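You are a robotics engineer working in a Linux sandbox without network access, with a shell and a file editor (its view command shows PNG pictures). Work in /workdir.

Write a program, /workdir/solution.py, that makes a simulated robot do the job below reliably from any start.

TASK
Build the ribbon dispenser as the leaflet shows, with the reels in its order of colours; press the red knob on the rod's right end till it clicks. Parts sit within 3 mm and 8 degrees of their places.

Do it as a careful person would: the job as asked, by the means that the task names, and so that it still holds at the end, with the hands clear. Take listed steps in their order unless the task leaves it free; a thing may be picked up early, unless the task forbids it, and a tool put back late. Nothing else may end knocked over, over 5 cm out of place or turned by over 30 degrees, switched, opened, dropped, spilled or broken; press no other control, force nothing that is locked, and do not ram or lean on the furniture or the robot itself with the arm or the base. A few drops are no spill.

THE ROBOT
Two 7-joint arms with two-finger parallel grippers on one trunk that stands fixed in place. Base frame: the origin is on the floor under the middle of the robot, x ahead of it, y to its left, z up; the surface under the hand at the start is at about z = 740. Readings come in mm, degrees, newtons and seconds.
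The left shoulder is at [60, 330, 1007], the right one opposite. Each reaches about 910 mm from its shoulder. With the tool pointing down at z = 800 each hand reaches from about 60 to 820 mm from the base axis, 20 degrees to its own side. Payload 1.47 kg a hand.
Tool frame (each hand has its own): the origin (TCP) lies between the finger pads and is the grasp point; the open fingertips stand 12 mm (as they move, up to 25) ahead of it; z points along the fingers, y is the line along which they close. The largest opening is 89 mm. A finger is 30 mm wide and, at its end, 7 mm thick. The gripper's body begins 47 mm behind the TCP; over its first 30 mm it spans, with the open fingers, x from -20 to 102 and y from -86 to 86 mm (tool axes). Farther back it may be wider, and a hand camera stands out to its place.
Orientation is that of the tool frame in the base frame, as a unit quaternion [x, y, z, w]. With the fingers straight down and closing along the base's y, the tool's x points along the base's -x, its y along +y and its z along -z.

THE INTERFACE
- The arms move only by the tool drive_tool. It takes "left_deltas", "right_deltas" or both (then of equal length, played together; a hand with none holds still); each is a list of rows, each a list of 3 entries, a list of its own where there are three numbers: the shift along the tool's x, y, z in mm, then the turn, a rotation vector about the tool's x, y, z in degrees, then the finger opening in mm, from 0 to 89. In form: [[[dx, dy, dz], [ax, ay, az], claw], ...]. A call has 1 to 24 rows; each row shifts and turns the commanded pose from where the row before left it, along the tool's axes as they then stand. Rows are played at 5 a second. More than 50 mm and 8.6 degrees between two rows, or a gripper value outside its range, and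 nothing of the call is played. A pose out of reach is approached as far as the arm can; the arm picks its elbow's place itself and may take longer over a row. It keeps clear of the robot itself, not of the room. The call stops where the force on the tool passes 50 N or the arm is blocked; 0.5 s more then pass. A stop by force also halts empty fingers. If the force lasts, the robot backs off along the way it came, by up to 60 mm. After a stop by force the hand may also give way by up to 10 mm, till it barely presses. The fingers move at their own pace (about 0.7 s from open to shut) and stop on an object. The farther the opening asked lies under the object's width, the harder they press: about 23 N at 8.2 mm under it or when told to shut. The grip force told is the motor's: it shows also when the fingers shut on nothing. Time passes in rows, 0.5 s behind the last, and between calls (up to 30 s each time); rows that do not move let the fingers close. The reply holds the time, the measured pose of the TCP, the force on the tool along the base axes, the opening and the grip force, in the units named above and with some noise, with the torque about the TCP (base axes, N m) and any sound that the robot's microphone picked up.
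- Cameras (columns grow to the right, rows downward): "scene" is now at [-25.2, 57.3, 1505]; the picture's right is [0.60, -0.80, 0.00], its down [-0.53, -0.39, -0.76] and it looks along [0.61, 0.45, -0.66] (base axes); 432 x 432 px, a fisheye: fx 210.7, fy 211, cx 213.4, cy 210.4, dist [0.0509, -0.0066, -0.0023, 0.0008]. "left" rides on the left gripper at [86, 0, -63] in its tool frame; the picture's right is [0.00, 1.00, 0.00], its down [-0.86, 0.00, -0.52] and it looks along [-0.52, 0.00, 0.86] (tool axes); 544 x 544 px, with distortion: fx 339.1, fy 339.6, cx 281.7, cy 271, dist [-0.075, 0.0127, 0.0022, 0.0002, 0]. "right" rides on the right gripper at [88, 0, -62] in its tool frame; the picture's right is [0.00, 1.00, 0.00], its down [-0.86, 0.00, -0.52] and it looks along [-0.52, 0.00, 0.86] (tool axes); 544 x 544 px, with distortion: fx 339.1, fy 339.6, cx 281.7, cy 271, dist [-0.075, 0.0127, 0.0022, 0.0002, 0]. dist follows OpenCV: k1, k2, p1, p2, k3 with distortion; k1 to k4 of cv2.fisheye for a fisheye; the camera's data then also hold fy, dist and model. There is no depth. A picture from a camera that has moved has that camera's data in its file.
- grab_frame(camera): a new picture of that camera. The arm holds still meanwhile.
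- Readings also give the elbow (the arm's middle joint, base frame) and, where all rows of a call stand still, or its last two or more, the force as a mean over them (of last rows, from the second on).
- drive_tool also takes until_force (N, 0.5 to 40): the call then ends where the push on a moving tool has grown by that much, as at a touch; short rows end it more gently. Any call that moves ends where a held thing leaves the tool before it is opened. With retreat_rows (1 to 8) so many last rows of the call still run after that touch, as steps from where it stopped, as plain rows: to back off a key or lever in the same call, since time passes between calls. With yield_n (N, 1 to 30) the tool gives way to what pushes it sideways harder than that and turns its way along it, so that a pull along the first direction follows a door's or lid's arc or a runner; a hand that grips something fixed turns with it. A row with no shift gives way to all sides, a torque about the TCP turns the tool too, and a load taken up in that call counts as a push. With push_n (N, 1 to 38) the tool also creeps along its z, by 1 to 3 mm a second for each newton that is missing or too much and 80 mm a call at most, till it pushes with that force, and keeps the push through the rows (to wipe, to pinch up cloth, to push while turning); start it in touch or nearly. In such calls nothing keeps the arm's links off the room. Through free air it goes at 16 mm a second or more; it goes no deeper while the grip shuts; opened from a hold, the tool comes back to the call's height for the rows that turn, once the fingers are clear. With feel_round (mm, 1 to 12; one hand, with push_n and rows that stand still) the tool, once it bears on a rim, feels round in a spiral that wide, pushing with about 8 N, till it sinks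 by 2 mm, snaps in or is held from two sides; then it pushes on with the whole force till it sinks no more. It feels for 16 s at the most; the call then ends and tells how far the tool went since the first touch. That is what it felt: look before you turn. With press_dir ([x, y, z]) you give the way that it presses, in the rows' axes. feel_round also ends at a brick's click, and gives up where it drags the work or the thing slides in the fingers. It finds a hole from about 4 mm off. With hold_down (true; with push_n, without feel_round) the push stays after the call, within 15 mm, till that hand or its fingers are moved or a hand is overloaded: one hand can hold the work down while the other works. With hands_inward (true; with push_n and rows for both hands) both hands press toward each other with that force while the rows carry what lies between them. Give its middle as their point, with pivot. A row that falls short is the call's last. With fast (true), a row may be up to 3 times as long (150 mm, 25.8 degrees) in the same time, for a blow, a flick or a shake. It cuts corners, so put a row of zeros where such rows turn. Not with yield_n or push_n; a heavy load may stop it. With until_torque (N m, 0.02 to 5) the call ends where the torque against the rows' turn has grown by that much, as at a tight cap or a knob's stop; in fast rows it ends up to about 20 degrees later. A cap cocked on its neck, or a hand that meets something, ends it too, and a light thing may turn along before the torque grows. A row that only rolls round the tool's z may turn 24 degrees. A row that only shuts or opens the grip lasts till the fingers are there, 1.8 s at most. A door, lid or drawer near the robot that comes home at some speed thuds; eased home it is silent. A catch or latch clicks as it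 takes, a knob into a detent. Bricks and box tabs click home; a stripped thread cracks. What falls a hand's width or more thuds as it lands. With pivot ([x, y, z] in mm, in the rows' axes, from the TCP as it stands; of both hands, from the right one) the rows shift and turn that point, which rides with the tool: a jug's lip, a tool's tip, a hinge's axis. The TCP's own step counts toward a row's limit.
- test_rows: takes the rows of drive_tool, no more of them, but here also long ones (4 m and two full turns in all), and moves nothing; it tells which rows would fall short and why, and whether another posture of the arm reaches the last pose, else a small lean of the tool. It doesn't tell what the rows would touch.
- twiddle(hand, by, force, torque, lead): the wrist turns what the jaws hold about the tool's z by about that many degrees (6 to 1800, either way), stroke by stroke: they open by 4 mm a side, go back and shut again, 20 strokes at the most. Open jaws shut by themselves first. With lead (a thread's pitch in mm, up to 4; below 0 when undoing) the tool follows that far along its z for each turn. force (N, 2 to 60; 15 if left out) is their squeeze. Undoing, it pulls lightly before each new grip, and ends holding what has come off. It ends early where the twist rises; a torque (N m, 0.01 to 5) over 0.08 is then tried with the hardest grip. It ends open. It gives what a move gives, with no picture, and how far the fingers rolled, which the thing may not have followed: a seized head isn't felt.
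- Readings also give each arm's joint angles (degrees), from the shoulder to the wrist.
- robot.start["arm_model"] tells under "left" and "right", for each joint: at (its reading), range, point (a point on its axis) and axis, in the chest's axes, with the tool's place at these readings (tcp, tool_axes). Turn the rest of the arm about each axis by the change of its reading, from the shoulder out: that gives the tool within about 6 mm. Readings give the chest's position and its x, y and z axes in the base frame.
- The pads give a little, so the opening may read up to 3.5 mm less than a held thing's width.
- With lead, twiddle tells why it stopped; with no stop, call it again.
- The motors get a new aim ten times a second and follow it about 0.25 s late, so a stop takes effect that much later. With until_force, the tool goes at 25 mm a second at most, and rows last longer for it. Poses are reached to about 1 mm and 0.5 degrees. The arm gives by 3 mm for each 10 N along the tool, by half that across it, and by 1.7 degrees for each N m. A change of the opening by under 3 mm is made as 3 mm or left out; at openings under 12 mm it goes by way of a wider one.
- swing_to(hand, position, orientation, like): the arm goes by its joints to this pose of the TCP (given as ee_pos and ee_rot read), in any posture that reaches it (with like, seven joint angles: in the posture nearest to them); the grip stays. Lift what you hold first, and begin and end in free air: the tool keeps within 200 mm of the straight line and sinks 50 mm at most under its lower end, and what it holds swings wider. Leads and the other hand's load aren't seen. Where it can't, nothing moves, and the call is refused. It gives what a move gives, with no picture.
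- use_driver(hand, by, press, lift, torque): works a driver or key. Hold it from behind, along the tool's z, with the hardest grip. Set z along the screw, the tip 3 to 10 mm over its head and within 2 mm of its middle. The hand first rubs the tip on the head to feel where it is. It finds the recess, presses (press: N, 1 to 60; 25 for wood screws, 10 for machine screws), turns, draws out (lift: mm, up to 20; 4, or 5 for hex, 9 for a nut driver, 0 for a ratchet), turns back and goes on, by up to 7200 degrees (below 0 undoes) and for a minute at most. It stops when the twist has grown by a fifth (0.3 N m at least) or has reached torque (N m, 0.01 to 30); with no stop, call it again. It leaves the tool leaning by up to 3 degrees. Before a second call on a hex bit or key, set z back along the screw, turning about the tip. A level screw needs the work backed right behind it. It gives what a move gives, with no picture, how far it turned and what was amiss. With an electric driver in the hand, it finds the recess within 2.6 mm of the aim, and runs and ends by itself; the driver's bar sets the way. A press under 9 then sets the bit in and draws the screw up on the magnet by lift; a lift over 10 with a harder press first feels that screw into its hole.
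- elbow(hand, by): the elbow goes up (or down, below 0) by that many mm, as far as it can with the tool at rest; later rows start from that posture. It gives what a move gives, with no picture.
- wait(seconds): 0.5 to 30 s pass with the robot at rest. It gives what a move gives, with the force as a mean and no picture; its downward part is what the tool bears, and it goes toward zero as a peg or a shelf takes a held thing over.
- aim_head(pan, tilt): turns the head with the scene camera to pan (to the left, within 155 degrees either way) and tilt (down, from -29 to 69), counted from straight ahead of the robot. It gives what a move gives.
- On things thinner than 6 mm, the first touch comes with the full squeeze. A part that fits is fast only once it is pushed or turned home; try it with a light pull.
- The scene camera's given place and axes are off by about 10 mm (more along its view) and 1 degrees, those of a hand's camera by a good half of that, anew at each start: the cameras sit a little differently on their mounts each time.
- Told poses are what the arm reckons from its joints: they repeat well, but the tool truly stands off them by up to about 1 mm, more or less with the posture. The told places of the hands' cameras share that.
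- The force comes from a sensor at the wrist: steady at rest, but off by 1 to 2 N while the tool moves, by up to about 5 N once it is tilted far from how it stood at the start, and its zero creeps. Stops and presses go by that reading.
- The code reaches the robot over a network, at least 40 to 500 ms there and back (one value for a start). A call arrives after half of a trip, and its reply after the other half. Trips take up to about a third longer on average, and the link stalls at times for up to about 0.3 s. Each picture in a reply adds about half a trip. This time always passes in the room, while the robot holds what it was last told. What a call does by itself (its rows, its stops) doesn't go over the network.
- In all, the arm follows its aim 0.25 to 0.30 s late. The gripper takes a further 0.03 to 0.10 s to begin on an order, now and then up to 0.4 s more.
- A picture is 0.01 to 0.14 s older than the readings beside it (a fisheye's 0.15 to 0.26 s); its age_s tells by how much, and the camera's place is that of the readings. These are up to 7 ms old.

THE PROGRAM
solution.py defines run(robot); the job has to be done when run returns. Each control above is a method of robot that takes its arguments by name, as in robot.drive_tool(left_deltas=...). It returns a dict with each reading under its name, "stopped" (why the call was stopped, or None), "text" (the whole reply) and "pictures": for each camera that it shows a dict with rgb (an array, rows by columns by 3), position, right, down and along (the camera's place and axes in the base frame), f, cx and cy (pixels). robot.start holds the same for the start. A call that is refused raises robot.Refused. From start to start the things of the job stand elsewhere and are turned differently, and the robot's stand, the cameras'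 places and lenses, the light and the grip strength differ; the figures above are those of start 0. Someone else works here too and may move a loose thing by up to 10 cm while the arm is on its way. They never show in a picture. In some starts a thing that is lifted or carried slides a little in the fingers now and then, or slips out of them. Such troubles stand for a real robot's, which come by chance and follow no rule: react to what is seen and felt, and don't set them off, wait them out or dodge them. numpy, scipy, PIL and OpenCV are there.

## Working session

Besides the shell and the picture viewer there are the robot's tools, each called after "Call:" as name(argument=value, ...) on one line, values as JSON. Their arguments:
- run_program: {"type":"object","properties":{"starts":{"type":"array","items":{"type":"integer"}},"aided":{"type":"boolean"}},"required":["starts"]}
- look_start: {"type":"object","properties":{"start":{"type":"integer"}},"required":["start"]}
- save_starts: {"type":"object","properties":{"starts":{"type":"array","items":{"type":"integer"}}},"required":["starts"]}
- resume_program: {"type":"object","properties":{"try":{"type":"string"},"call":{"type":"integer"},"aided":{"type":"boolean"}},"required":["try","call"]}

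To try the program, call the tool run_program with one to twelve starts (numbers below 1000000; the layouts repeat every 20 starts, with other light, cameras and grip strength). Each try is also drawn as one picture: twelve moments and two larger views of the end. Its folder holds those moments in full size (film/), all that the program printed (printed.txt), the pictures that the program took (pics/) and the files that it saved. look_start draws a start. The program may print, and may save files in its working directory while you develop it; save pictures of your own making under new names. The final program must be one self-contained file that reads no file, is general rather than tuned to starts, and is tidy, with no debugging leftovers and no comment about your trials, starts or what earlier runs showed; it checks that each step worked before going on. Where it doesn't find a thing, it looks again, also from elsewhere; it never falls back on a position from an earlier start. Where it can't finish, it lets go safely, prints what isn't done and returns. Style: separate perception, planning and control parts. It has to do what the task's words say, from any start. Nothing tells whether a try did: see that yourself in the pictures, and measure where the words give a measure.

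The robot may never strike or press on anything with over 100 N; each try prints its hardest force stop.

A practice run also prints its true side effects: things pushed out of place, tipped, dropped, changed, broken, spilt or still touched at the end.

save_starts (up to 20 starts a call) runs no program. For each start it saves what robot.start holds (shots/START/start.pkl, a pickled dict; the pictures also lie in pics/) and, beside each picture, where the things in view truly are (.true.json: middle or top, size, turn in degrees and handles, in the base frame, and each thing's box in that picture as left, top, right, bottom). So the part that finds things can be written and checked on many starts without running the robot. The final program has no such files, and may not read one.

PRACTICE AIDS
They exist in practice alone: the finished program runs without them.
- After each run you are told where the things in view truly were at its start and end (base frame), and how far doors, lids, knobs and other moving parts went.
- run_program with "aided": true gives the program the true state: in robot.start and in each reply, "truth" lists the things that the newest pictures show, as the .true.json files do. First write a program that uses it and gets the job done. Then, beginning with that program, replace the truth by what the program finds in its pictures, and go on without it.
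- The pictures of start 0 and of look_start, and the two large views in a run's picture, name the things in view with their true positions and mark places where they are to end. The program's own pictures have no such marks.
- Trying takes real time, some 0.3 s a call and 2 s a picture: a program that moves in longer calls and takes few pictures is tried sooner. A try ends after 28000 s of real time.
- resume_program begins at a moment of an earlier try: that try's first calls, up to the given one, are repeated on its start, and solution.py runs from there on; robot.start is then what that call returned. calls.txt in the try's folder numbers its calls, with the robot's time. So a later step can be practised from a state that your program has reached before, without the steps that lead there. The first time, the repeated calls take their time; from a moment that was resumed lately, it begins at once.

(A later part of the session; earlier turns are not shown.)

Call:
run_program(starts=[53,54,55,56,57,58,59,60,61,62,63,64], aided=true)

```text
start 53: the program ran to its end; ended at 890 s after 470 calls; force stops 0; side effects: none; picture: runs/025_start53/film.png
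truly, at the start (base frame, mm): dispenser board middle [503.0, 47.0, 750.0], turned -88.0 degrees; end cheek middle [380.0, -161.0, 771.0], turned -7.0 degrees; reel divider middle [344.0, -141.0, 771.0], turned -7.0 degrees; reel divider middle [420.0, -150.0, 771.0], turned -7.0 degrees; reel divider middle [457.0, -155.0, 771.0], turned -7.0 degrees; reel divider middle [533.0, -164.0, 771.0], turned -7.0 degrees; end cheek middle [493.0, -175.0, 771.0], turned -7.0 degrees; ribbon reel middle [448.0, 234.0, 778.0], turned 7.0 degrees; ribbon reel middle [287.0, 215.0, 778.0], turned -173.0 degrees; ribbon reel middle [502.0, 240.0, 778.0], turned -173.0 degrees; ribbon reel middle [395.0, 228.0, 778.0], turned -173.0 degrees; ribbon reel middle [341.0, 221.0, 778.0], turned -173.0 degrees; reel rod middle [325.0, 13.0, 764.0], turned -165.0 degrees; guide bar middle [264.0, -7.0, 764.0], turned -165.0 degrees; rod knob middle [295.0, 2.0, 759.0], turned -165.0 degrees; reel holder middle [395.0, 228.0, 747.0], turned 7.0 degrees
truly, at the end (base frame, mm): dispenser board middle [504.0, 48.0, 750.0], turned -88.0 degrees; end cheek middle [502.0, -30.0, 771.0], turned -88.0 degrees; reel divider middle [514.0, 95.0, 771.0], turned 92.0 degrees; reel divider middle [515.0, 64.0, 771.0], turned 92.0 degrees; reel divider middle [516.0, 33.0, 771.0], turned 92.0 degrees; reel divider middle [517.0, 2.0, 771.0], turned 92.0 degrees; end cheek middle [498.0, 125.0, 771.0], turned -88.0 degrees; ribbon reel middle [513.0, 111.0, 784.0], turned -178.0 degrees; ribbon reel middle [514.0, 79.0, 784.0], turned -178.0 degrees; ribbon reel middle [515.0, 48.0, 784.0], turned 2.0 degrees; ribbon reel middle [516.0, 18.0, 784.0], turned 2.0 degrees; ribbon reel middle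 [517.0, -13.0, 784.0], turned -178.0 degrees; reel rod middle [515.0, 51.0, 784.0], turned -178.0 degrees; guide bar middle [473.0, 49.0, 767.0], turned 2.0 degrees; rod knob middle [518.0, -42.0, 783.0], turned -179.0 degrees; bobbin middle [302.0, -420.0, 759.0], turned 90.0 degrees
truly, parts that move: teal mailer right inner wall turns from 90 (shut) to 0 (open) degrees: -0 at the start, -0 to -0 on the way, -0 at the end; teal mailer right lid wing turns from 90 (shut) to 0 (open) degrees: 0 at the start, 0 to 0 on the way, 0 at the end; teal mailer right back ear turns from 90 (shut) to 0 (open) degrees: 0 at the start, 0 to 0 on the way, 0 at the end
[470 890] end real 1233 cpu 110

start 54: the program ran to its end; ended at 910 s after 485 calls; force stops 0; side effects: none; picture: runs/025_start54/film.png
truly, at the start (base frame, mm): dispenser board middle [496.0, -43.0, 750.0], turned 178.0 degrees; end cheek middle [313.0, -229.0, 771.0], turned -2.0 degrees; reel divider middle [275.0, -213.0, 771.0], turned -2.0 degrees; reel divider middle [351.0, -215.0, 771.0], turned -2.0 degrees; reel divider middle [389.0, -216.0, 771.0], turned -2.0 degrees; reel divider middle [465.0, -219.0, 771.0], turned -2.0 degrees; end cheek middle [427.0, -233.0, 771.0], turned -2.0 degrees; ribbon reel middle [465.0, 170.0, 778.0], turned 2.0 degrees; ribbon reel middle [303.0, 163.0, 778.0], turned -178.0 degrees; ribbon reel middle [519.0, 172.0, 778.0], turned -178.0 degrees; ribbon reel middle [411.0, 168.0, 778.0], turned -178.0 degrees; ribbon reel middle [357.0, 165.0, 778.0], turned -178.0 degrees; reel rod middle [333.0, -4.0, 764.0], turned -159.0 degrees; guide bar middle [274.0, -30.0, 764.0], turned -159.0 degrees; rod knob middle [304.0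, -19.0, 759.0], turned -159.0 degrees; sewing tray middle [432.0, -360.0, 754.0], turned 0.0 degrees
truly, at the end (base frame, mm): dispenser board middle [497.0, -43.0, 750.0], turned -90.0 degrees; end cheek middle [493.0, -120.0, 771.0], turned -90.0 degrees; reel divider middle [508.0, 4.0, 771.0], turned -90.0 degrees; reel divider middle [508.0, -27.0, 771.0], turned -90.0 degrees; reel divider middle [508.0, -58.0, 771.0], turned -90.0 degrees; reel divider middle [508.0, -89.0, 771.0], turned -90.0 degrees; end cheek middle [493.0, 35.0, 771.0], turned -90.0 degrees; ribbon reel middle [507.0, 19.0, 784.0], turned -180.0 degrees; ribbon reel middle [507.0, -11.0, 784.0], turned -180.0 degrees; ribbon reel middle [508.0, -42.0, 784.0], turned 0.0 degrees; ribbon reel middle [508.0, -73.0, 784.0], turned 0.0 degrees; ribbon reel middle [508.0, -104.0, 784.0], turned -180.0 degrees; reel rod middle [508.0, -40.0, 783.0], turned -179.0 degrees; guide bar middle [466.0, -44.0, 767.0], turned 0.0 degrees; rod knob middle [508.0, -134.0, 783.0], turned -180.0 degrees; bobbin middle [302.0, -470.0, 759.0], turned 90.0 degrees
truly, parts that move: teal mailer lid turns from 90 (shut) to 0 (open) degrees: -0 at the start, -0 to -0 on the way, -0 at the end; teal mailer right inner wall turns from 90 (shut) to 0 (open) degrees: -0 at the start, -0 to -0 on the way, -0 at the end; teal mailer right back ear turns from 90 (shut) to 0 (open) degrees: 0 at the start, 0 to 0 on the way, 0 at the end; teal mailer right outer wall turns from 90 (shut) to 0 (open) degrees: -0 at the start, -0 to -0 on the way, -0 at the end; teal mailer right lid wing turns from 90 (shut) to 0 (open) degrees: 0 at the start, 0 to 0 on the way, 0 at the end
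[485 910] end real 1297 cpu 136

start 55: the program ran to its end; ended at 943 s after 483 calls; force stops 0; side effects: none; picture: runs/025_start55/film.png
truly, at the start (base frame, mm): dispenser board middle [623.0, 115.0, 750.0], turned -79.0 degrees; end cheek middle [523.0, -106.0, 771.0], turned 8.0 degrees; reel divider middle [484.0, -96.0, 771.0], turned 8.0 degrees; reel divider middle [559.0, -86.0, 771.0], turned 8.0 degrees; reel divider middle [597.0, -80.0, 771.0], turned 8.0 degrees; reel divider middle [672.0, -70.0, 771.0], turned 8.0 degrees; end cheek middle [636.0, -90.0, 771.0], turned 8.0 degrees; ribbon reel middle [639.0, 296.0, 778.0], turned 3.0 degrees; ribbon reel middle [477.0, 286.0, 778.0], turned -177.0 degrees; ribbon reel middle [693.0, 299.0, 778.0], turned -177.0 degrees; ribbon reel middle [585.0, 293.0, 778.0], turned -177.0 degrees; ribbon reel middle [531.0, 290.0, 778.0], turned -177.0 degrees; reel rod middle [515.0, 94.0, 764.0], turned 171.0 degrees; guide bar middle [451.0, 102.0, 764.0], turned 170.0 degrees; rod knob middle [483.0, 97.0, 759.0], turned 171.0 degrees; upright holder middle [578.0, -83.0, 747.0], turned 8.0 degrees
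truly, at the end (base frame, mm): dispenser board middle [625.0, 75.0, 750.0], turned -74.0 degrees; end cheek middle [643.0, -1.0, 771.0], turned -74.0 degrees; reel divider middle [623.0, 123.0, 771.0], turned 106.0 degrees; reel divider middle [632.0, 93.0, 771.0], turned 106.0 degrees; reel divider middle [641.0, 63.0, 771.0], turned -74.0 degrees; reel divider middle [649.0, 33.0, 771.0], turned -74.0 degrees; end cheek middle [600.0, 148.0, 771.0], turned -74.0 degrees; ribbon reel middle [619.0, 136.0, 784.0], turned -164.0 degrees; ribbon reel middle [627.0, 107.0, 784.0], turned -164.0 degrees; ribbon reel middle [636.0, 78.0, 784.0], turned 17.0 degrees; ribbon reel middle [645.0, 48.0, 784.0], turned 16.0 degrees; ribbon reel middle [653.0, 18.0, 784.0], turned 16.0 degrees; reel rod middle [635.0, 80.0, 783.0], turned -164.0 degrees; guide bar middle [596.0, 65.0, 767.0], turned 16.0 degrees; rod knob middle [661.0, -10.0, 783.0], turned 17.0 degrees; bobbin middle [452.0, -370.0, 759.0], turned 90.0 degrees
truly, parts that move: teal mailer right inner wall turns from 90 (shut) to 0 (open) degrees: -0 at the start, -0 to -0 on the way, -0 at the end
[483 943] end real 1319 cpu 143

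start 56: the program ran to its end; ended at 870 s after 455 calls; force stops 0; side effects: none; picture: runs/025_start56/film.png
truly, at the start (base frame, mm): dispenser board middle [473.0, 139.0, 750.0], turned -76.0 degrees; end cheek middle [362.0, -103.0, 771.0], turned -2.0 degrees; reel divider middle [324.0, -87.0, 771.0], turned -2.0 degrees; reel divider middle [400.0, -89.0, 771.0], turned -2.0 degrees; reel divider middle [438.0, -91.0, 771.0], turned -2.0 degrees; reel divider middle [514.0, -94.0, 771.0], turned -2.0 degrees; end cheek middle [475.0, -107.0, 771.0], turned -2.0 degrees; ribbon reel middle [495.0, 295.0, 778.0], turned -1.0 degrees; ribbon reel middle [334.0, 299.0, 778.0], turned 179.0 degrees; ribbon reel middle [549.0, 294.0, 778.0], turned 179.0 degrees; ribbon reel middle [441.0, 297.0, 778.0], turned 179.0 degrees; ribbon reel middle [387.0, 298.0, 778.0], turned 179.0 degrees; reel rod middle [343.0, 112.0, 764.0], turned 171.0 degrees; guide bar middle [279.0, 119.0, 764.0], turned 171.0 degrees; rod knob middle [311.0, 114.0, 759.0], turned 171.0 degrees; upright holder middle [419.0, -90.0, 747.0], turned -2.0 degrees
truly, at the end (base frame, mm): dispenser board middle [473.0, 139.0, 750.0], turned -76.0 degrees; end cheek middle [488.0, 63.0, 771.0], turned -75.0 degrees; reel divider middle [473.0, 186.0, 771.0], turned 104.0 degrees; reel divider middle [480.0, 157.0, 771.0], turned 104.0 degrees; reel divider middle [488.0, 127.0, 771.0], turned 104.0 degrees; reel divider middle [495.0, 97.0, 771.0], turned 104.0 degrees; end cheek middle [450.0, 213.0, 771.0], turned -76.0 degrees; ribbon reel middle [469.0, 200.0, 784.0], turned -166.0 degrees; ribbon reel middle [476.0, 171.0, 784.0], turned -166.0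 degrees; ribbon reel middle [484.0, 141.0, 784.0], turned -166.0 degrees; ribbon reel middle [491.0, 112.0, 784.0], turned -166.0 degrees; ribbon reel middle [499.0, 82.0, 784.0], turned -166.0 degrees; reel rod middle [482.0, 144.0, 784.0], turned -166.0 degrees; guide bar middle [443.0, 131.0, 767.0], turned 14.0 degrees; rod knob middle [506.0, 53.0, 784.0], turned -166.0 degrees; bobbin middle [302.0, -370.0, 759.0], turned 90.0 degrees
truly, parts that move: teal mailer right lid wing turns from 90 (shut) to 0 (open) degrees: 0 at the start, 0 to 0 on the way, 0 at the end; teal mailer right inner wall turns from 90 (shut) to 0 (open) degrees: -0 at the start, -0 to -0 on the way, -0 at the end; teal mailer right wall top turns from 90 (shut) to 0 (open) degrees: -0 at the start, -0 to -0 on the way, -0 at the end
[455 870] end real 1223 cpu 119

start 57: the program ran to its end; ended at 893 s after 478 calls; force stops 0; side effects: none; picture: runs/025_start57/film.png
truly, at the start (base frame, mm): dispenser board middle [639.0, 86.0, 750.0], turned -80.0 degrees; end cheek middle [465.0, -148.0, 771.0], turned -21.0 degrees; reel divider middle [435.0, -120.0, 771.0], turned -21.0 degrees; reel divider middle [506.0, -148.0, 771.0], turned -21.0 degrees; reel divider middle [541.0, -162.0, 771.0], turned -21.0 degrees; reel divider middle [612.0, -190.0, 771.0], turned -21.0 degrees; end cheek middle [571.0, -190.0, 771.0], turned -21.0 degrees; ribbon reel middle [636.0, 259.0, 778.0], turned 5.0 degrees; ribbon reel middle [474.0, 246.0, 778.0], turned -175.0 degrees; ribbon reel middle [690.0, 263.0, 778.0], turned -175.0 degrees; ribbon reel middle [582.0, 255.0, 778.0], turned -175.0 degrees; ribbon reel middle [528.0, 250.0, 778.0], turned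 -175.0 degrees; reel rod middle [478.0, 79.0, 764.0], turned 151.0 degrees; guide bar middle [421.0, 107.0, 764.0], turned 151.0 degrees; rod knob middle [449.0, 92.0, 759.0], turned 151.0 degrees; upright holder middle [524.0, -155.0, 747.0], turned -21.0 degrees
truly, at the end (base frame, mm): dispenser board middle [611.0, 26.0, 750.0], turned -90.0 degrees; end cheek middle [606.0, -52.0, 771.0], turned -90.0 degrees; reel divider middle [622.0, 73.0, 771.0], turned -90.0 degrees; reel divider middle [622.0, 42.0, 771.0], turned 90.0 degrees; reel divider middle [622.0, 11.0, 771.0], turned 90.0 degrees; reel divider middle [622.0, -21.0, 771.0], turned 90.0 degrees; end cheek middle [607.0, 104.0, 771.0], turned -90.0 degrees; ribbon reel middle [622.0, 87.0, 784.0], turned -180.0 degrees; ribbon reel middle [622.0, 56.0, 784.0], turned 176.0 degrees; ribbon reel middle [622.0, 26.0, 784.0], turned 0.0 degrees; ribbon reel middle [622.0, -6.0, 784.0], turned 2.0 degrees; ribbon reel middle [622.0, -36.0, 784.0], turned -178.0 degrees; reel rod middle [622.0, 29.0, 783.0], turned 180.0 degrees; guide bar middle [579.0, 27.0, 767.0], turned 0.0 degrees; rod knob middle [621.0, -65.0, 783.0], turned 177.0 degrees; bobbin middle [452.0, -420.0, 759.0], turned 90.0 degrees
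truly, parts that move: teal mailer right front ear turns from 90 (shut) to 0 (open) degrees: -0 at the start, -0 to -0 on the way, -0 at the end
[478 893] end real 1267 cpu 123

start 58: the program ran to its end; ended at 1008 s after 545 calls; force stops 0; side effects: none; picture: runs/025_start58/film.png
truly, at the start (base frame, mm): dispenser board middle [528.0, 0.0, 750.0], turned -88.0 degrees; end cheek middle [427.0, -196.0, 771.0], turned 9.0 degrees; reel divider middle [388.0, -186.0, 771.0], turned 9.0 degrees; reel divider middle [463.0, -175.0, 771.0], turned 9.0 degrees; reel divider middle [500.0, -169.0, 771.0], turned 9.0 degrees; reel divider middle [575.0, -158.0, 771.0], turned 9.0 degrees; end cheek middle [540.0, -178.0, 771.0], turned 9.0 degrees; ribbon reel middle [612.0, 232.0, 778.0], turned 3.0 degrees; ribbon reel middle [450.0, 223.0, 778.0], turned -177.0 degrees; ribbon reel middle [666.0, 235.0, 778.0], turned -177.0 degrees; ribbon reel middle [558.0, 229.0, 778.0], turned -177.0 degrees; ribbon reel middle [504.0, 226.0, 778.0], turned -177.0 degrees; reel rod middle [442.0, 39.0, 764.0], turned -174.0 degrees; guide bar middle [378.0, 30.0, 764.0], turned -174.0 degrees; rod knob middle [410.0, 33.0, 759.0], turned -174.0 degrees; reel holder middle [558.0, 229.0, 747.0], turned 3.0 degrees
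truly, at the end (base frame, mm): dispenser board middle [528.0, 0.0, 750.0], turned -88.0 degrees; end cheek middle [527.0, -78.0, 771.0], turned -87.0 degrees; reel divider middle [537.0, 47.0, 771.0], turned -87.0 degrees; reel divider middle [539.0, 16.0, 771.0], turned -87.0 degrees; reel divider middle [540.0, -15.0, 771.0], turned -88.0 degrees; reel divider middle [541.0, -46.0, 771.0], turned -88.0 degrees; end cheek middle [521.0, 77.0, 771.0], turned -87.0 degrees; ribbon reel middle [536.0, 62.0, 784.0], turned -178.0 degrees; ribbon reel middle [538.0, 31.0, 784.0], turned -178.0 degrees; ribbon reel middle [539.0, -1.0, 784.0], turned 93.0 degrees; ribbon reel middle [540.0, -32.0, 784.0], turned 2.0 degrees; ribbon reel middle [541.0, -61.0, 784.0], turned -178.0 degrees; reel rod middle [538.0, 3.0, 784.0], turned -178.0 degrees; guide bar middle [497.0, -1.0, 767.0], turned 2.0 degrees; rod knob middle [542.0, -91.0, 784.0], turned 179.0 degrees; bobbin middle [352.0, -420.0, 759.0], turned 90.0 degrees
truly, parts that move: teal mailer right inner wall turns from 90 (shut) to 0 (open) degrees: -0 at the start, -0 to -0 on the way, -0 at the end; teal mailer right outer wall turns from 90 (shut) to 0 (open) degrees: -0 at the start, -0 to -0 on the way, -0 at the end
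[545 1008] end real 1435 cpu 160

start 59: the program ran to its end; ended at 1000 s after 498 calls; force stops 0; side effects: none; picture: runs/025_start59/film.png
truly, at the start (base frame, mm): dispenser board middle [581.0, 134.0, 750.0], turned -179.0 degrees; end cheek middle [440.0, -108.0, 771.0], turned 14.0 degrees; reel divider middle [400.0, -102.0, 771.0], turned 14.0 degrees; reel divider middle [474.0, -84.0, 771.0], turned 14.0 degrees; reel divider middle [511.0, -75.0, 771.0], turned 14.0 degrees; reel divider middle [585.0, -58.0, 771.0], turned 14.0 degrees; end cheek middle [551.0, -81.0, 771.0], turned 14.0 degrees; ribbon reel middle [539.0, 367.0, 778.0], turned 29.0 degrees; ribbon reel middle [397.0, 289.0, 778.0], turned -151.0 degrees; ribbon reel middle [586.0, 393.0, 778.0], turned -151.0 degrees; ribbon reel middle [491.0, 341.0, 778.0], turned -151.0 degrees; ribbon reel middle [444.0, 315.0, 778.0], turned -151.0 degrees; reel rod middle [432.0, 115.0, 764.0], turned -168.0 degrees; guide bar middle [370.0, 100.0, 764.0], turned -168.0 degrees; rod knob middle [401.0, 106.0, 759.0], turned -168.0 degrees; reel holder middle [491.0, 341.0, 747.0], turned 29.0 degrees
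truly, at the end (base frame, mm): dispenser board middle [538.0, 94.0, 750.0], turned -90.0 degrees; end cheek middle [533.0, 16.0, 771.0], turned -90.0 degrees; reel divider middle [549.0, 140.0, 771.0], turned -90.0 degrees; reel divider middle [549.0, 109.0, 771.0], turned -90.0 degrees; reel divider middle [549.0, 78.0, 771.0], turned -90.0 degrees; reel divider middle [549.0, 47.0, 771.0], turned -90.0 degrees; end cheek middle [534.0, 172.0, 771.0], turned -91.0 degrees; ribbon reel middle [549.0, 155.0, 784.0], turned 180.0 degrees; ribbon reel middle [549.0, 125.0, 784.0], turned 0.0 degrees; ribbon reel middle [549.0, 94.0, 784.0], turned 180.0 degrees; ribbon reel middle [549.0, 61.0, 784.0], turned 180.0 degrees; ribbon reel middle [548.0, 32.0, 784.0], turned 180.0 degrees; reel rod middle [548.0, 97.0, 783.0], turned 180.0 degrees; guide bar middle [506.0, 94.0, 767.0], turned 0.0 degrees; rod knob middle [548.0, 3.0, 783.0], turned 177.0 degrees; thimble middle [392.0, -440.0, 751.0], turned 90.0 degrees
[498 1000] end real 1357 cpu 129

start 60: the program ran to its end; ended at 926 s after 558 calls; force stops 0; side effects: none; picture: runs/025_start60/film.png
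truly, at the start (base frame, mm): dispenser board middle [458.0, 187.0, 750.0], turned 71.0 degrees; end cheek middle [352.0, -89.0, 771.0], turned -5.0 degrees; reel divider middle [316.0, -70.0, 771.0], turned -5.0 degrees; reel divider middle [392.0, -77.0, 771.0], turned -5.0 degrees; reel divider middle [429.0, -80.0, 771.0], turned -5.0 degrees; reel divider middle [505.0, -87.0, 771.0], turned -5.0 degrees; end cheek middle [466.0, -98.0, 771.0], turned -5.0 degrees; ribbon reel middle [527.0, 353.0, 778.0], turned -3.0 degrees; ribbon reel middle [365.0, 363.0, 778.0], turned 177.0 degrees; ribbon reel middle [581.0, 350.0, 778.0], turned 176.0 degrees; ribbon reel middle [473.0, 357.0, 778.0], turned 176.0 degrees; ribbon reel middle [419.0, 360.0, 778.0], turned 176.0 degrees; reel rod middle [309.0, 136.0, 764.0], turned -177.0 degrees; guide bar middle [245.0, 130.0, 764.0], turned -177.0 degrees; rod knob middle [277.0, 132.0, 759.0], turned -177.0 degrees; upright holder middle [411.0, -79.0, 747.0], turned -5.0 degrees
truly, at the end (base frame, mm): dispenser board middle [446.0, 167.0, 750.0], turned -89.0 degrees; end cheek middle [443.0, 89.0, 771.0], turned -89.0 degrees; reel divider middle [456.0, 214.0, 771.0], turned 91.0 degrees; reel divider middle [457.0, 183.0, 771.0], turned 91.0 degrees; reel divider middle [457.0, 152.0, 771.0], turned -89.0 degrees; reel divider middle [458.0, 121.0, 771.0], turned 91.0 degrees; end cheek middle [441.0, 245.0, 771.0], turned -89.0 degrees; ribbon reel middle [456.0, 229.0, 784.0], turned -179.0 degrees; ribbon reel middle [457.0, 199.0, 784.0], turned 1.0 degrees; ribbon reel middle [457.0, 166.0, 784.0], turned 177.0 degrees; ribbon reel middle [458.0, 136.0, 784.0], turned -179.0 degrees; ribbon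 reel middle [458.0, 104.0, 784.0], turned -179.0 degrees; reel rod middle [456.0, 170.0, 784.0], turned -179.0 degrees; guide bar middle [415.0, 167.0, 767.0], turned 1.0 degrees; rod knob middle [458.0, 76.0, 784.0], turned 1.0 degrees; teal mailer right wall top middle [347.0, 518.0, 741.0], turned to -0.0 degrees (shut 90.0, open 0.0)
truly, parts that move: teal mailer right inner wall turns from 90 (shut) to 0 (open) degrees: -0 at the start, -0 to -0 on the way, -0 at the end; teal mailer right wall top turns from 90 (shut) to 0 (open) degrees: -0 at the start, -0 to -0 on the way, -0 at the end
[558 926] end real 1348 cpu 129

start 61: the program ran to its end; ended at 863 s after 457 calls; force stops 0; side effects: none; picture: runs/025_start61/film.png
truly, at the start (base frame, mm): dispenser board middle [543.0, 64.0, 750.0], turned -71.0 degrees; end cheek middle [414.0, -155.0, 771.0], turned 6.0 degrees; reel divider middle [375.0, -144.0, 771.0], turned 6.0 degrees; reel divider middle [450.0, -136.0, 771.0], turned 6.0 degrees; reel divider middle [488.0, -131.0, 771.0], turned 6.0 degrees; reel divider middle [563.0, -123.0, 771.0], turned 6.0 degrees; end cheek middle [527.0, -142.0, 771.0], turned 6.0 degrees; ribbon reel middle [571.0, 263.0, 778.0], turned -10.0 degrees; ribbon reel middle [412.0, 292.0, 778.0], turned 170.0 degrees; ribbon reel middle [625.0, 254.0, 778.0], turned 170.0 degrees; ribbon reel middle [518.0, 273.0, 778.0], turned 170.0 degrees; ribbon reel middle [465.0, 282.0, 778.0], turned 170.0 degrees; reel rod middle [417.0, 101.0, 764.0], turned -166.0 degrees; guide bar middle [356.0, 83.0, 764.0], turned -166.0 degrees; rod knob middle [387.0, 90.0, 759.0], turned -166.0 degrees; upright holder middle [469.0,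 -134.0, 747.0], turned 6.0 degrees
truly, at the end (base frame, mm): dispenser board middle [543.0, 65.0, 750.0], turned -71.0 degrees; end cheek middle [564.0, -9.0, 771.0], turned -71.0 degrees; reel divider middle [538.0, 113.0, 771.0], turned -71.0 degrees; reel divider middle [548.0, 84.0, 771.0], turned -71.0 degrees; reel divider middle [558.0, 54.0, 771.0], turned -71.0 degrees; reel divider middle [568.0, 25.0, 771.0], turned -71.0 degrees; end cheek middle [514.0, 138.0, 771.0], turned -71.0 degrees; ribbon reel middle [533.0, 126.0, 784.0], turned -161.0 degrees; ribbon reel middle [543.0, 98.0, 784.0], turned -161.0 degrees; ribbon reel middle [553.0, 68.0, 784.0], turned -173.0 degrees; ribbon reel middle [563.0, 40.0, 784.0], turned -161.0 degrees; ribbon reel middle [573.0, 10.0, 784.0], turned -161.0 degrees; reel rod middle [552.0, 71.0, 784.0], turned -161.0 degrees; guide bar middle [514.0, 56.0, 767.0], turned 19.0 degrees; rod knob middle [582.0, -17.0, 783.0], turned 23.0 degrees; bobbin middle [352.0, -370.0, 759.0], turned 90.0 degrees
[457 863] end real 1239 cpu 114

start 62: the program ran to its end; ended at 1920 s after 1191 calls; force stops 0; side effects: none; picture: runs/025_start62/film.png
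truly, at the start (base frame, mm): dispenser board middle [480.0, -6.0, 750.0], turned 52.0 degrees; end cheek middle [293.0, -220.0, 771.0], turned -9.0 degrees; reel divider middle [257.0, -200.0, 771.0], turned -9.0 degrees; reel divider middle [332.0, -211.0, 771.0], turned -9.0 degrees; reel divider middle [370.0, -217.0, 771.0], turned -9.0 degrees; reel divider middle [445.0, -228.0, 771.0], turned -9.0 degrees; end cheek middle [405.0, -237.0, 771.0], turned -9.0 degrees; ribbon reel middle [520.0, 202.0, 778.0], turned -10.0 degrees; ribbon reel middle [360.0, 229.0, 778.0], turned 170.0 degrees; ribbon reel middle [573.0, 193.0, 778.0], turned 170.0 degrees; ribbon reel middle [467.0, 211.0, 778.0], turned 170.0 degrees; ribbon reel middle [414.0, 220.0, 778.0], turned 170.0 degrees; reel rod middle [320.0, 5.0, 764.0], turned -170.0 degrees; guide bar middle [257.0, -9.0, 764.0], turned -170.0 degrees; rod knob middle [289.0, -4.0, 759.0], turned -170.0 degrees; sewing tray middle [432.0, -360.0, 754.0], turned 0.0 degrees
truly, at the end (base frame, mm): dispenser board middle [464.0, 56.0, 750.0], turned -87.0 degrees; end cheek middle [476.0, -83.0, 767.0], turned -90.0 degrees; reel divider middle [258.0, -200.0, 771.0], turned -8.0 degrees; reel divider middle [333.0, -211.0, 771.0], turned -9.0 degrees; reel divider middle [371.0, -217.0, 771.0], turned -9.0 degrees; reel divider middle [446.0, -228.0, 771.0], turned -9.0 degrees; end cheek middle [500.0, -159.0, 767.0], turned -87.0 degrees; ribbon reel middle [520.0, 202.0, 778.0], turned -10.0 degrees; ribbon reel middle [360.0, 229.0, 778.0], turned 170.0 degrees; ribbon reel middle [573.0, 193.0, 778.0], turned 170.0 degrees; ribbon reel middle [467.0, 211.0, 778.0], turned 170.0 degrees; ribbon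 reel middle [414.0, 220.0, 778.0], turned 170.0 degrees; reel rod middle [320.0, 5.0, 764.0], turned -170.0 degrees; guide bar middle [257.0, -9.0, 764.0], turned -170.0 degrees; rod knob middle [289.0, -4.0, 759.0], turned -170.0 degrees; bobbin middle [302.0, -470.0, 759.0], turned 90.0 degrees
truly, parts that move: teal mailer lid turns from 90 (shut) to 0 (open) degrees: -0 at the start, -0 to -0 on the way, -0 at the end; teal mailer right inner wall turns from 90 (shut) to 0 (open) degrees: -0 at the start, -0 to -0 on the way, -0 at the end; teal mailer right back ear turns from 90 (shut) to 0 (open) degrees: 0 at the start, 0 to 0 on the way, 0 at the end; teal mailer right outer wall turns from 90 (shut) to 0 (open) degrees: -0 at the start, -0 to -0 on the way, -0 at the end
Stopped: too much has gone wrong, and now the cheek is astray. Not done: 1 x cheek, 4 x divider, 5 x reel, 1 x rod, 1 x knob, 1 x bar, the knob's click.
[1191 1920] end real 2745 cpu 266

start 63: the program ran to its end; ended at 981 s after 504 calls; force stops 0; side effects: none; picture: runs/025_start63/film.png
truly, at the start (base frame, mm): dispenser board middle [534.0, 140.0, 750.0], turned -179.0 degrees; end cheek middle [406.0, -115.0, 771.0], turned -19.0 degrees; reel divider middle [375.0, -88.0, 771.0], turned -19.0 degrees; reel divider middle [447.0, -113.0, 771.0], turned -19.0 degrees; reel divider middle [483.0, -125.0, 771.0], turned -19.0 degrees; reel divider middle [555.0, -149.0, 771.0], turned -19.0 degrees; end cheek middle [514.0, -151.0, 771.0], turned -19.0 degrees; ribbon reel middle [541.0, 306.0, 778.0], turned 17.0 degrees; ribbon reel middle [386.0, 258.0, 778.0], turned -163.0 degrees; ribbon reel middle [593.0, 322.0, 778.0], turned -163.0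 degrees; ribbon reel middle [490.0, 290.0, 778.0], turned -163.0 degrees; ribbon reel middle [438.0, 274.0, 778.0], turned -163.0 degrees; reel rod middle [388.0, 86.0, 764.0], turned 168.0 degrees; guide bar middle [325.0, 97.0, 764.0], turned 168.0 degrees; rod knob middle [356.0, 90.0, 759.0], turned 168.0 degrees; upright holder middle [465.0, -119.0, 747.0], turned -19.0 degrees
truly, at the end (base frame, mm): dispenser board middle [502.0, 119.0, 750.0], turned -90.0 degrees; end cheek middle [498.0, 42.0, 771.0], turned -91.0 degrees; reel divider middle [514.0, 166.0, 771.0], turned 90.0 degrees; reel divider middle [514.0, 134.0, 771.0], turned -90.0 degrees; reel divider middle [514.0, 103.0, 771.0], turned 90.0 degrees; reel divider middle [514.0, 72.0, 771.0], turned 90.0 degrees; end cheek middle [499.0, 197.0, 771.0], turned -90.0 degrees; ribbon reel middle [513.0, 181.0, 784.0], turned 180.0 degrees; ribbon reel middle [513.0, 150.0, 784.0], turned 180.0 degrees; ribbon reel middle [514.0, 120.0, 784.0], turned -174.0 degrees; ribbon reel middle [513.0, 88.0, 784.0], turned 0.0 degrees; ribbon reel middle [513.0, 57.0, 784.0], turned 180.0 degrees; reel rod middle [513.0, 122.0, 784.0], turned 180.0 degrees; guide bar middle [471.0, 121.0, 767.0], turned 0.0 degrees; rod knob middle [513.0, 28.0, 784.0], turned 7.0 degrees; bobbin middle [352.0, -370.0, 759.0], turned 90.0 degrees
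truly, parts that move: teal mailer right inner wall turns from 90 (shut) to 0 (open) degrees: -0 at the start, -0 to -0 on the way, -0 at the end; teal mailer right back ear turns from 90 (shut) to 0 (open) degrees: 0 at the start, 0 to 0 on the way, 0 at the end
[504 981] end real 1362 cpu 131

start 64: the program ran to its end; ended at 816 s after 496 calls; force stops 0; side effects: none; picture: runs/025_start64/film.png
truly, at the start (base frame, mm): dispenser board middle [490.0, 156.0, 750.0], turned -28.0 degrees; end cheek middle [315.0, -103.0, 771.0], turned 3.0 degrees; reel divider middle [277.0, -90.0, 771.0], turned 3.0 degrees; reel divider middle [353.0, -86.0, 771.0], turned 3.0 degrees; reel divider middle [391.0, -84.0, 771.0], turned 3.0 degrees; reel divider middle [466.0, -80.0, 771.0], turned 3.0 degrees; end cheek middle [429.0, -97.0, 771.0], turned 3.0 degrees; ribbon reel middle [480.0, 335.0, 778.0], turned -18.0 degrees; ribbon reel middle [325.0, 384.0, 778.0], turned 163.0 degrees; ribbon reel middle [531.0, 319.0, 778.0], turned 162.0 degrees; ribbon reel middle [428.0, 351.0, 778.0], turned 162.0 degrees; ribbon reel middle [377.0, 367.0, 778.0], turned 162.0 degrees; reel rod middle [311.0, 121.0, 764.0], turned -170.0 degrees; guide bar middle [248.0, 107.0, 764.0], turned -170.0 degrees; rod knob middle [280.0, 112.0, 759.0], turned -170.0 degrees; reel holder middle [428.0, 351.0, 747.0], turned -18.0 degrees
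truly, at the end (base frame, mm): dispenser board middle [478.0, 137.0, 750.0], turned -90.0 degrees; end cheek middle [473.0, 59.0, 771.0], turned -91.0 degrees; reel divider middle [489.0, 183.0, 771.0], turned -90.0 degrees; reel divider middle [489.0, 152.0, 771.0], turned -91.0 degrees; reel divider middle [489.0, 121.0, 771.0], turned -91.0 degrees; reel divider middle [489.0, 90.0, 771.0], turned -91.0 degrees; end cheek middle [475.0, 214.0, 771.0], turned -91.0 degrees; ribbon reel middle [489.0, 197.0, 784.0], turned 180.0 degrees; ribbon reel middle [489.0, 168.0, 784.0], turned 180.0 degrees; ribbon reel middle [489.0, 136.0, 784.0], turned -42.0 degrees; ribbon reel middle [488.0, 105.0, 784.0], turned 0.0 degrees; ribbon reel middle [488.0, 75.0, 784.0], turned 180.0 degrees; reel rod middle [488.0, 139.0, 783.0], turned 180.0 degrees; guide bar middle [447.0, 138.0, 767.0], turned 0.0 degrees; rod knob middle [488.0, 45.0, 783.0], turned 179.0 degrees; teal mailer right inner wall middle [347.0, 488.0, 741.0], turned to -0.0 degrees (shut 90.0, open 0.0)
truly, parts that move: teal mailer right outer wall turns from 90 (shut) to 0 (open) degrees: -0 at the start, -0 to -0 on the way, -0 at the end; teal mailer right inner wall turns from 90 (shut) to 0 (open) degrees: -0 at the start, -0 to -0 on the way, -0 at the end; teal mailer right lid wing turns from 90 (shut) to 0 (open) degrees: 0 at the start, 0 to 0 on the way, 0 at the end
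[496 816] end real 1213 cpu 115
```

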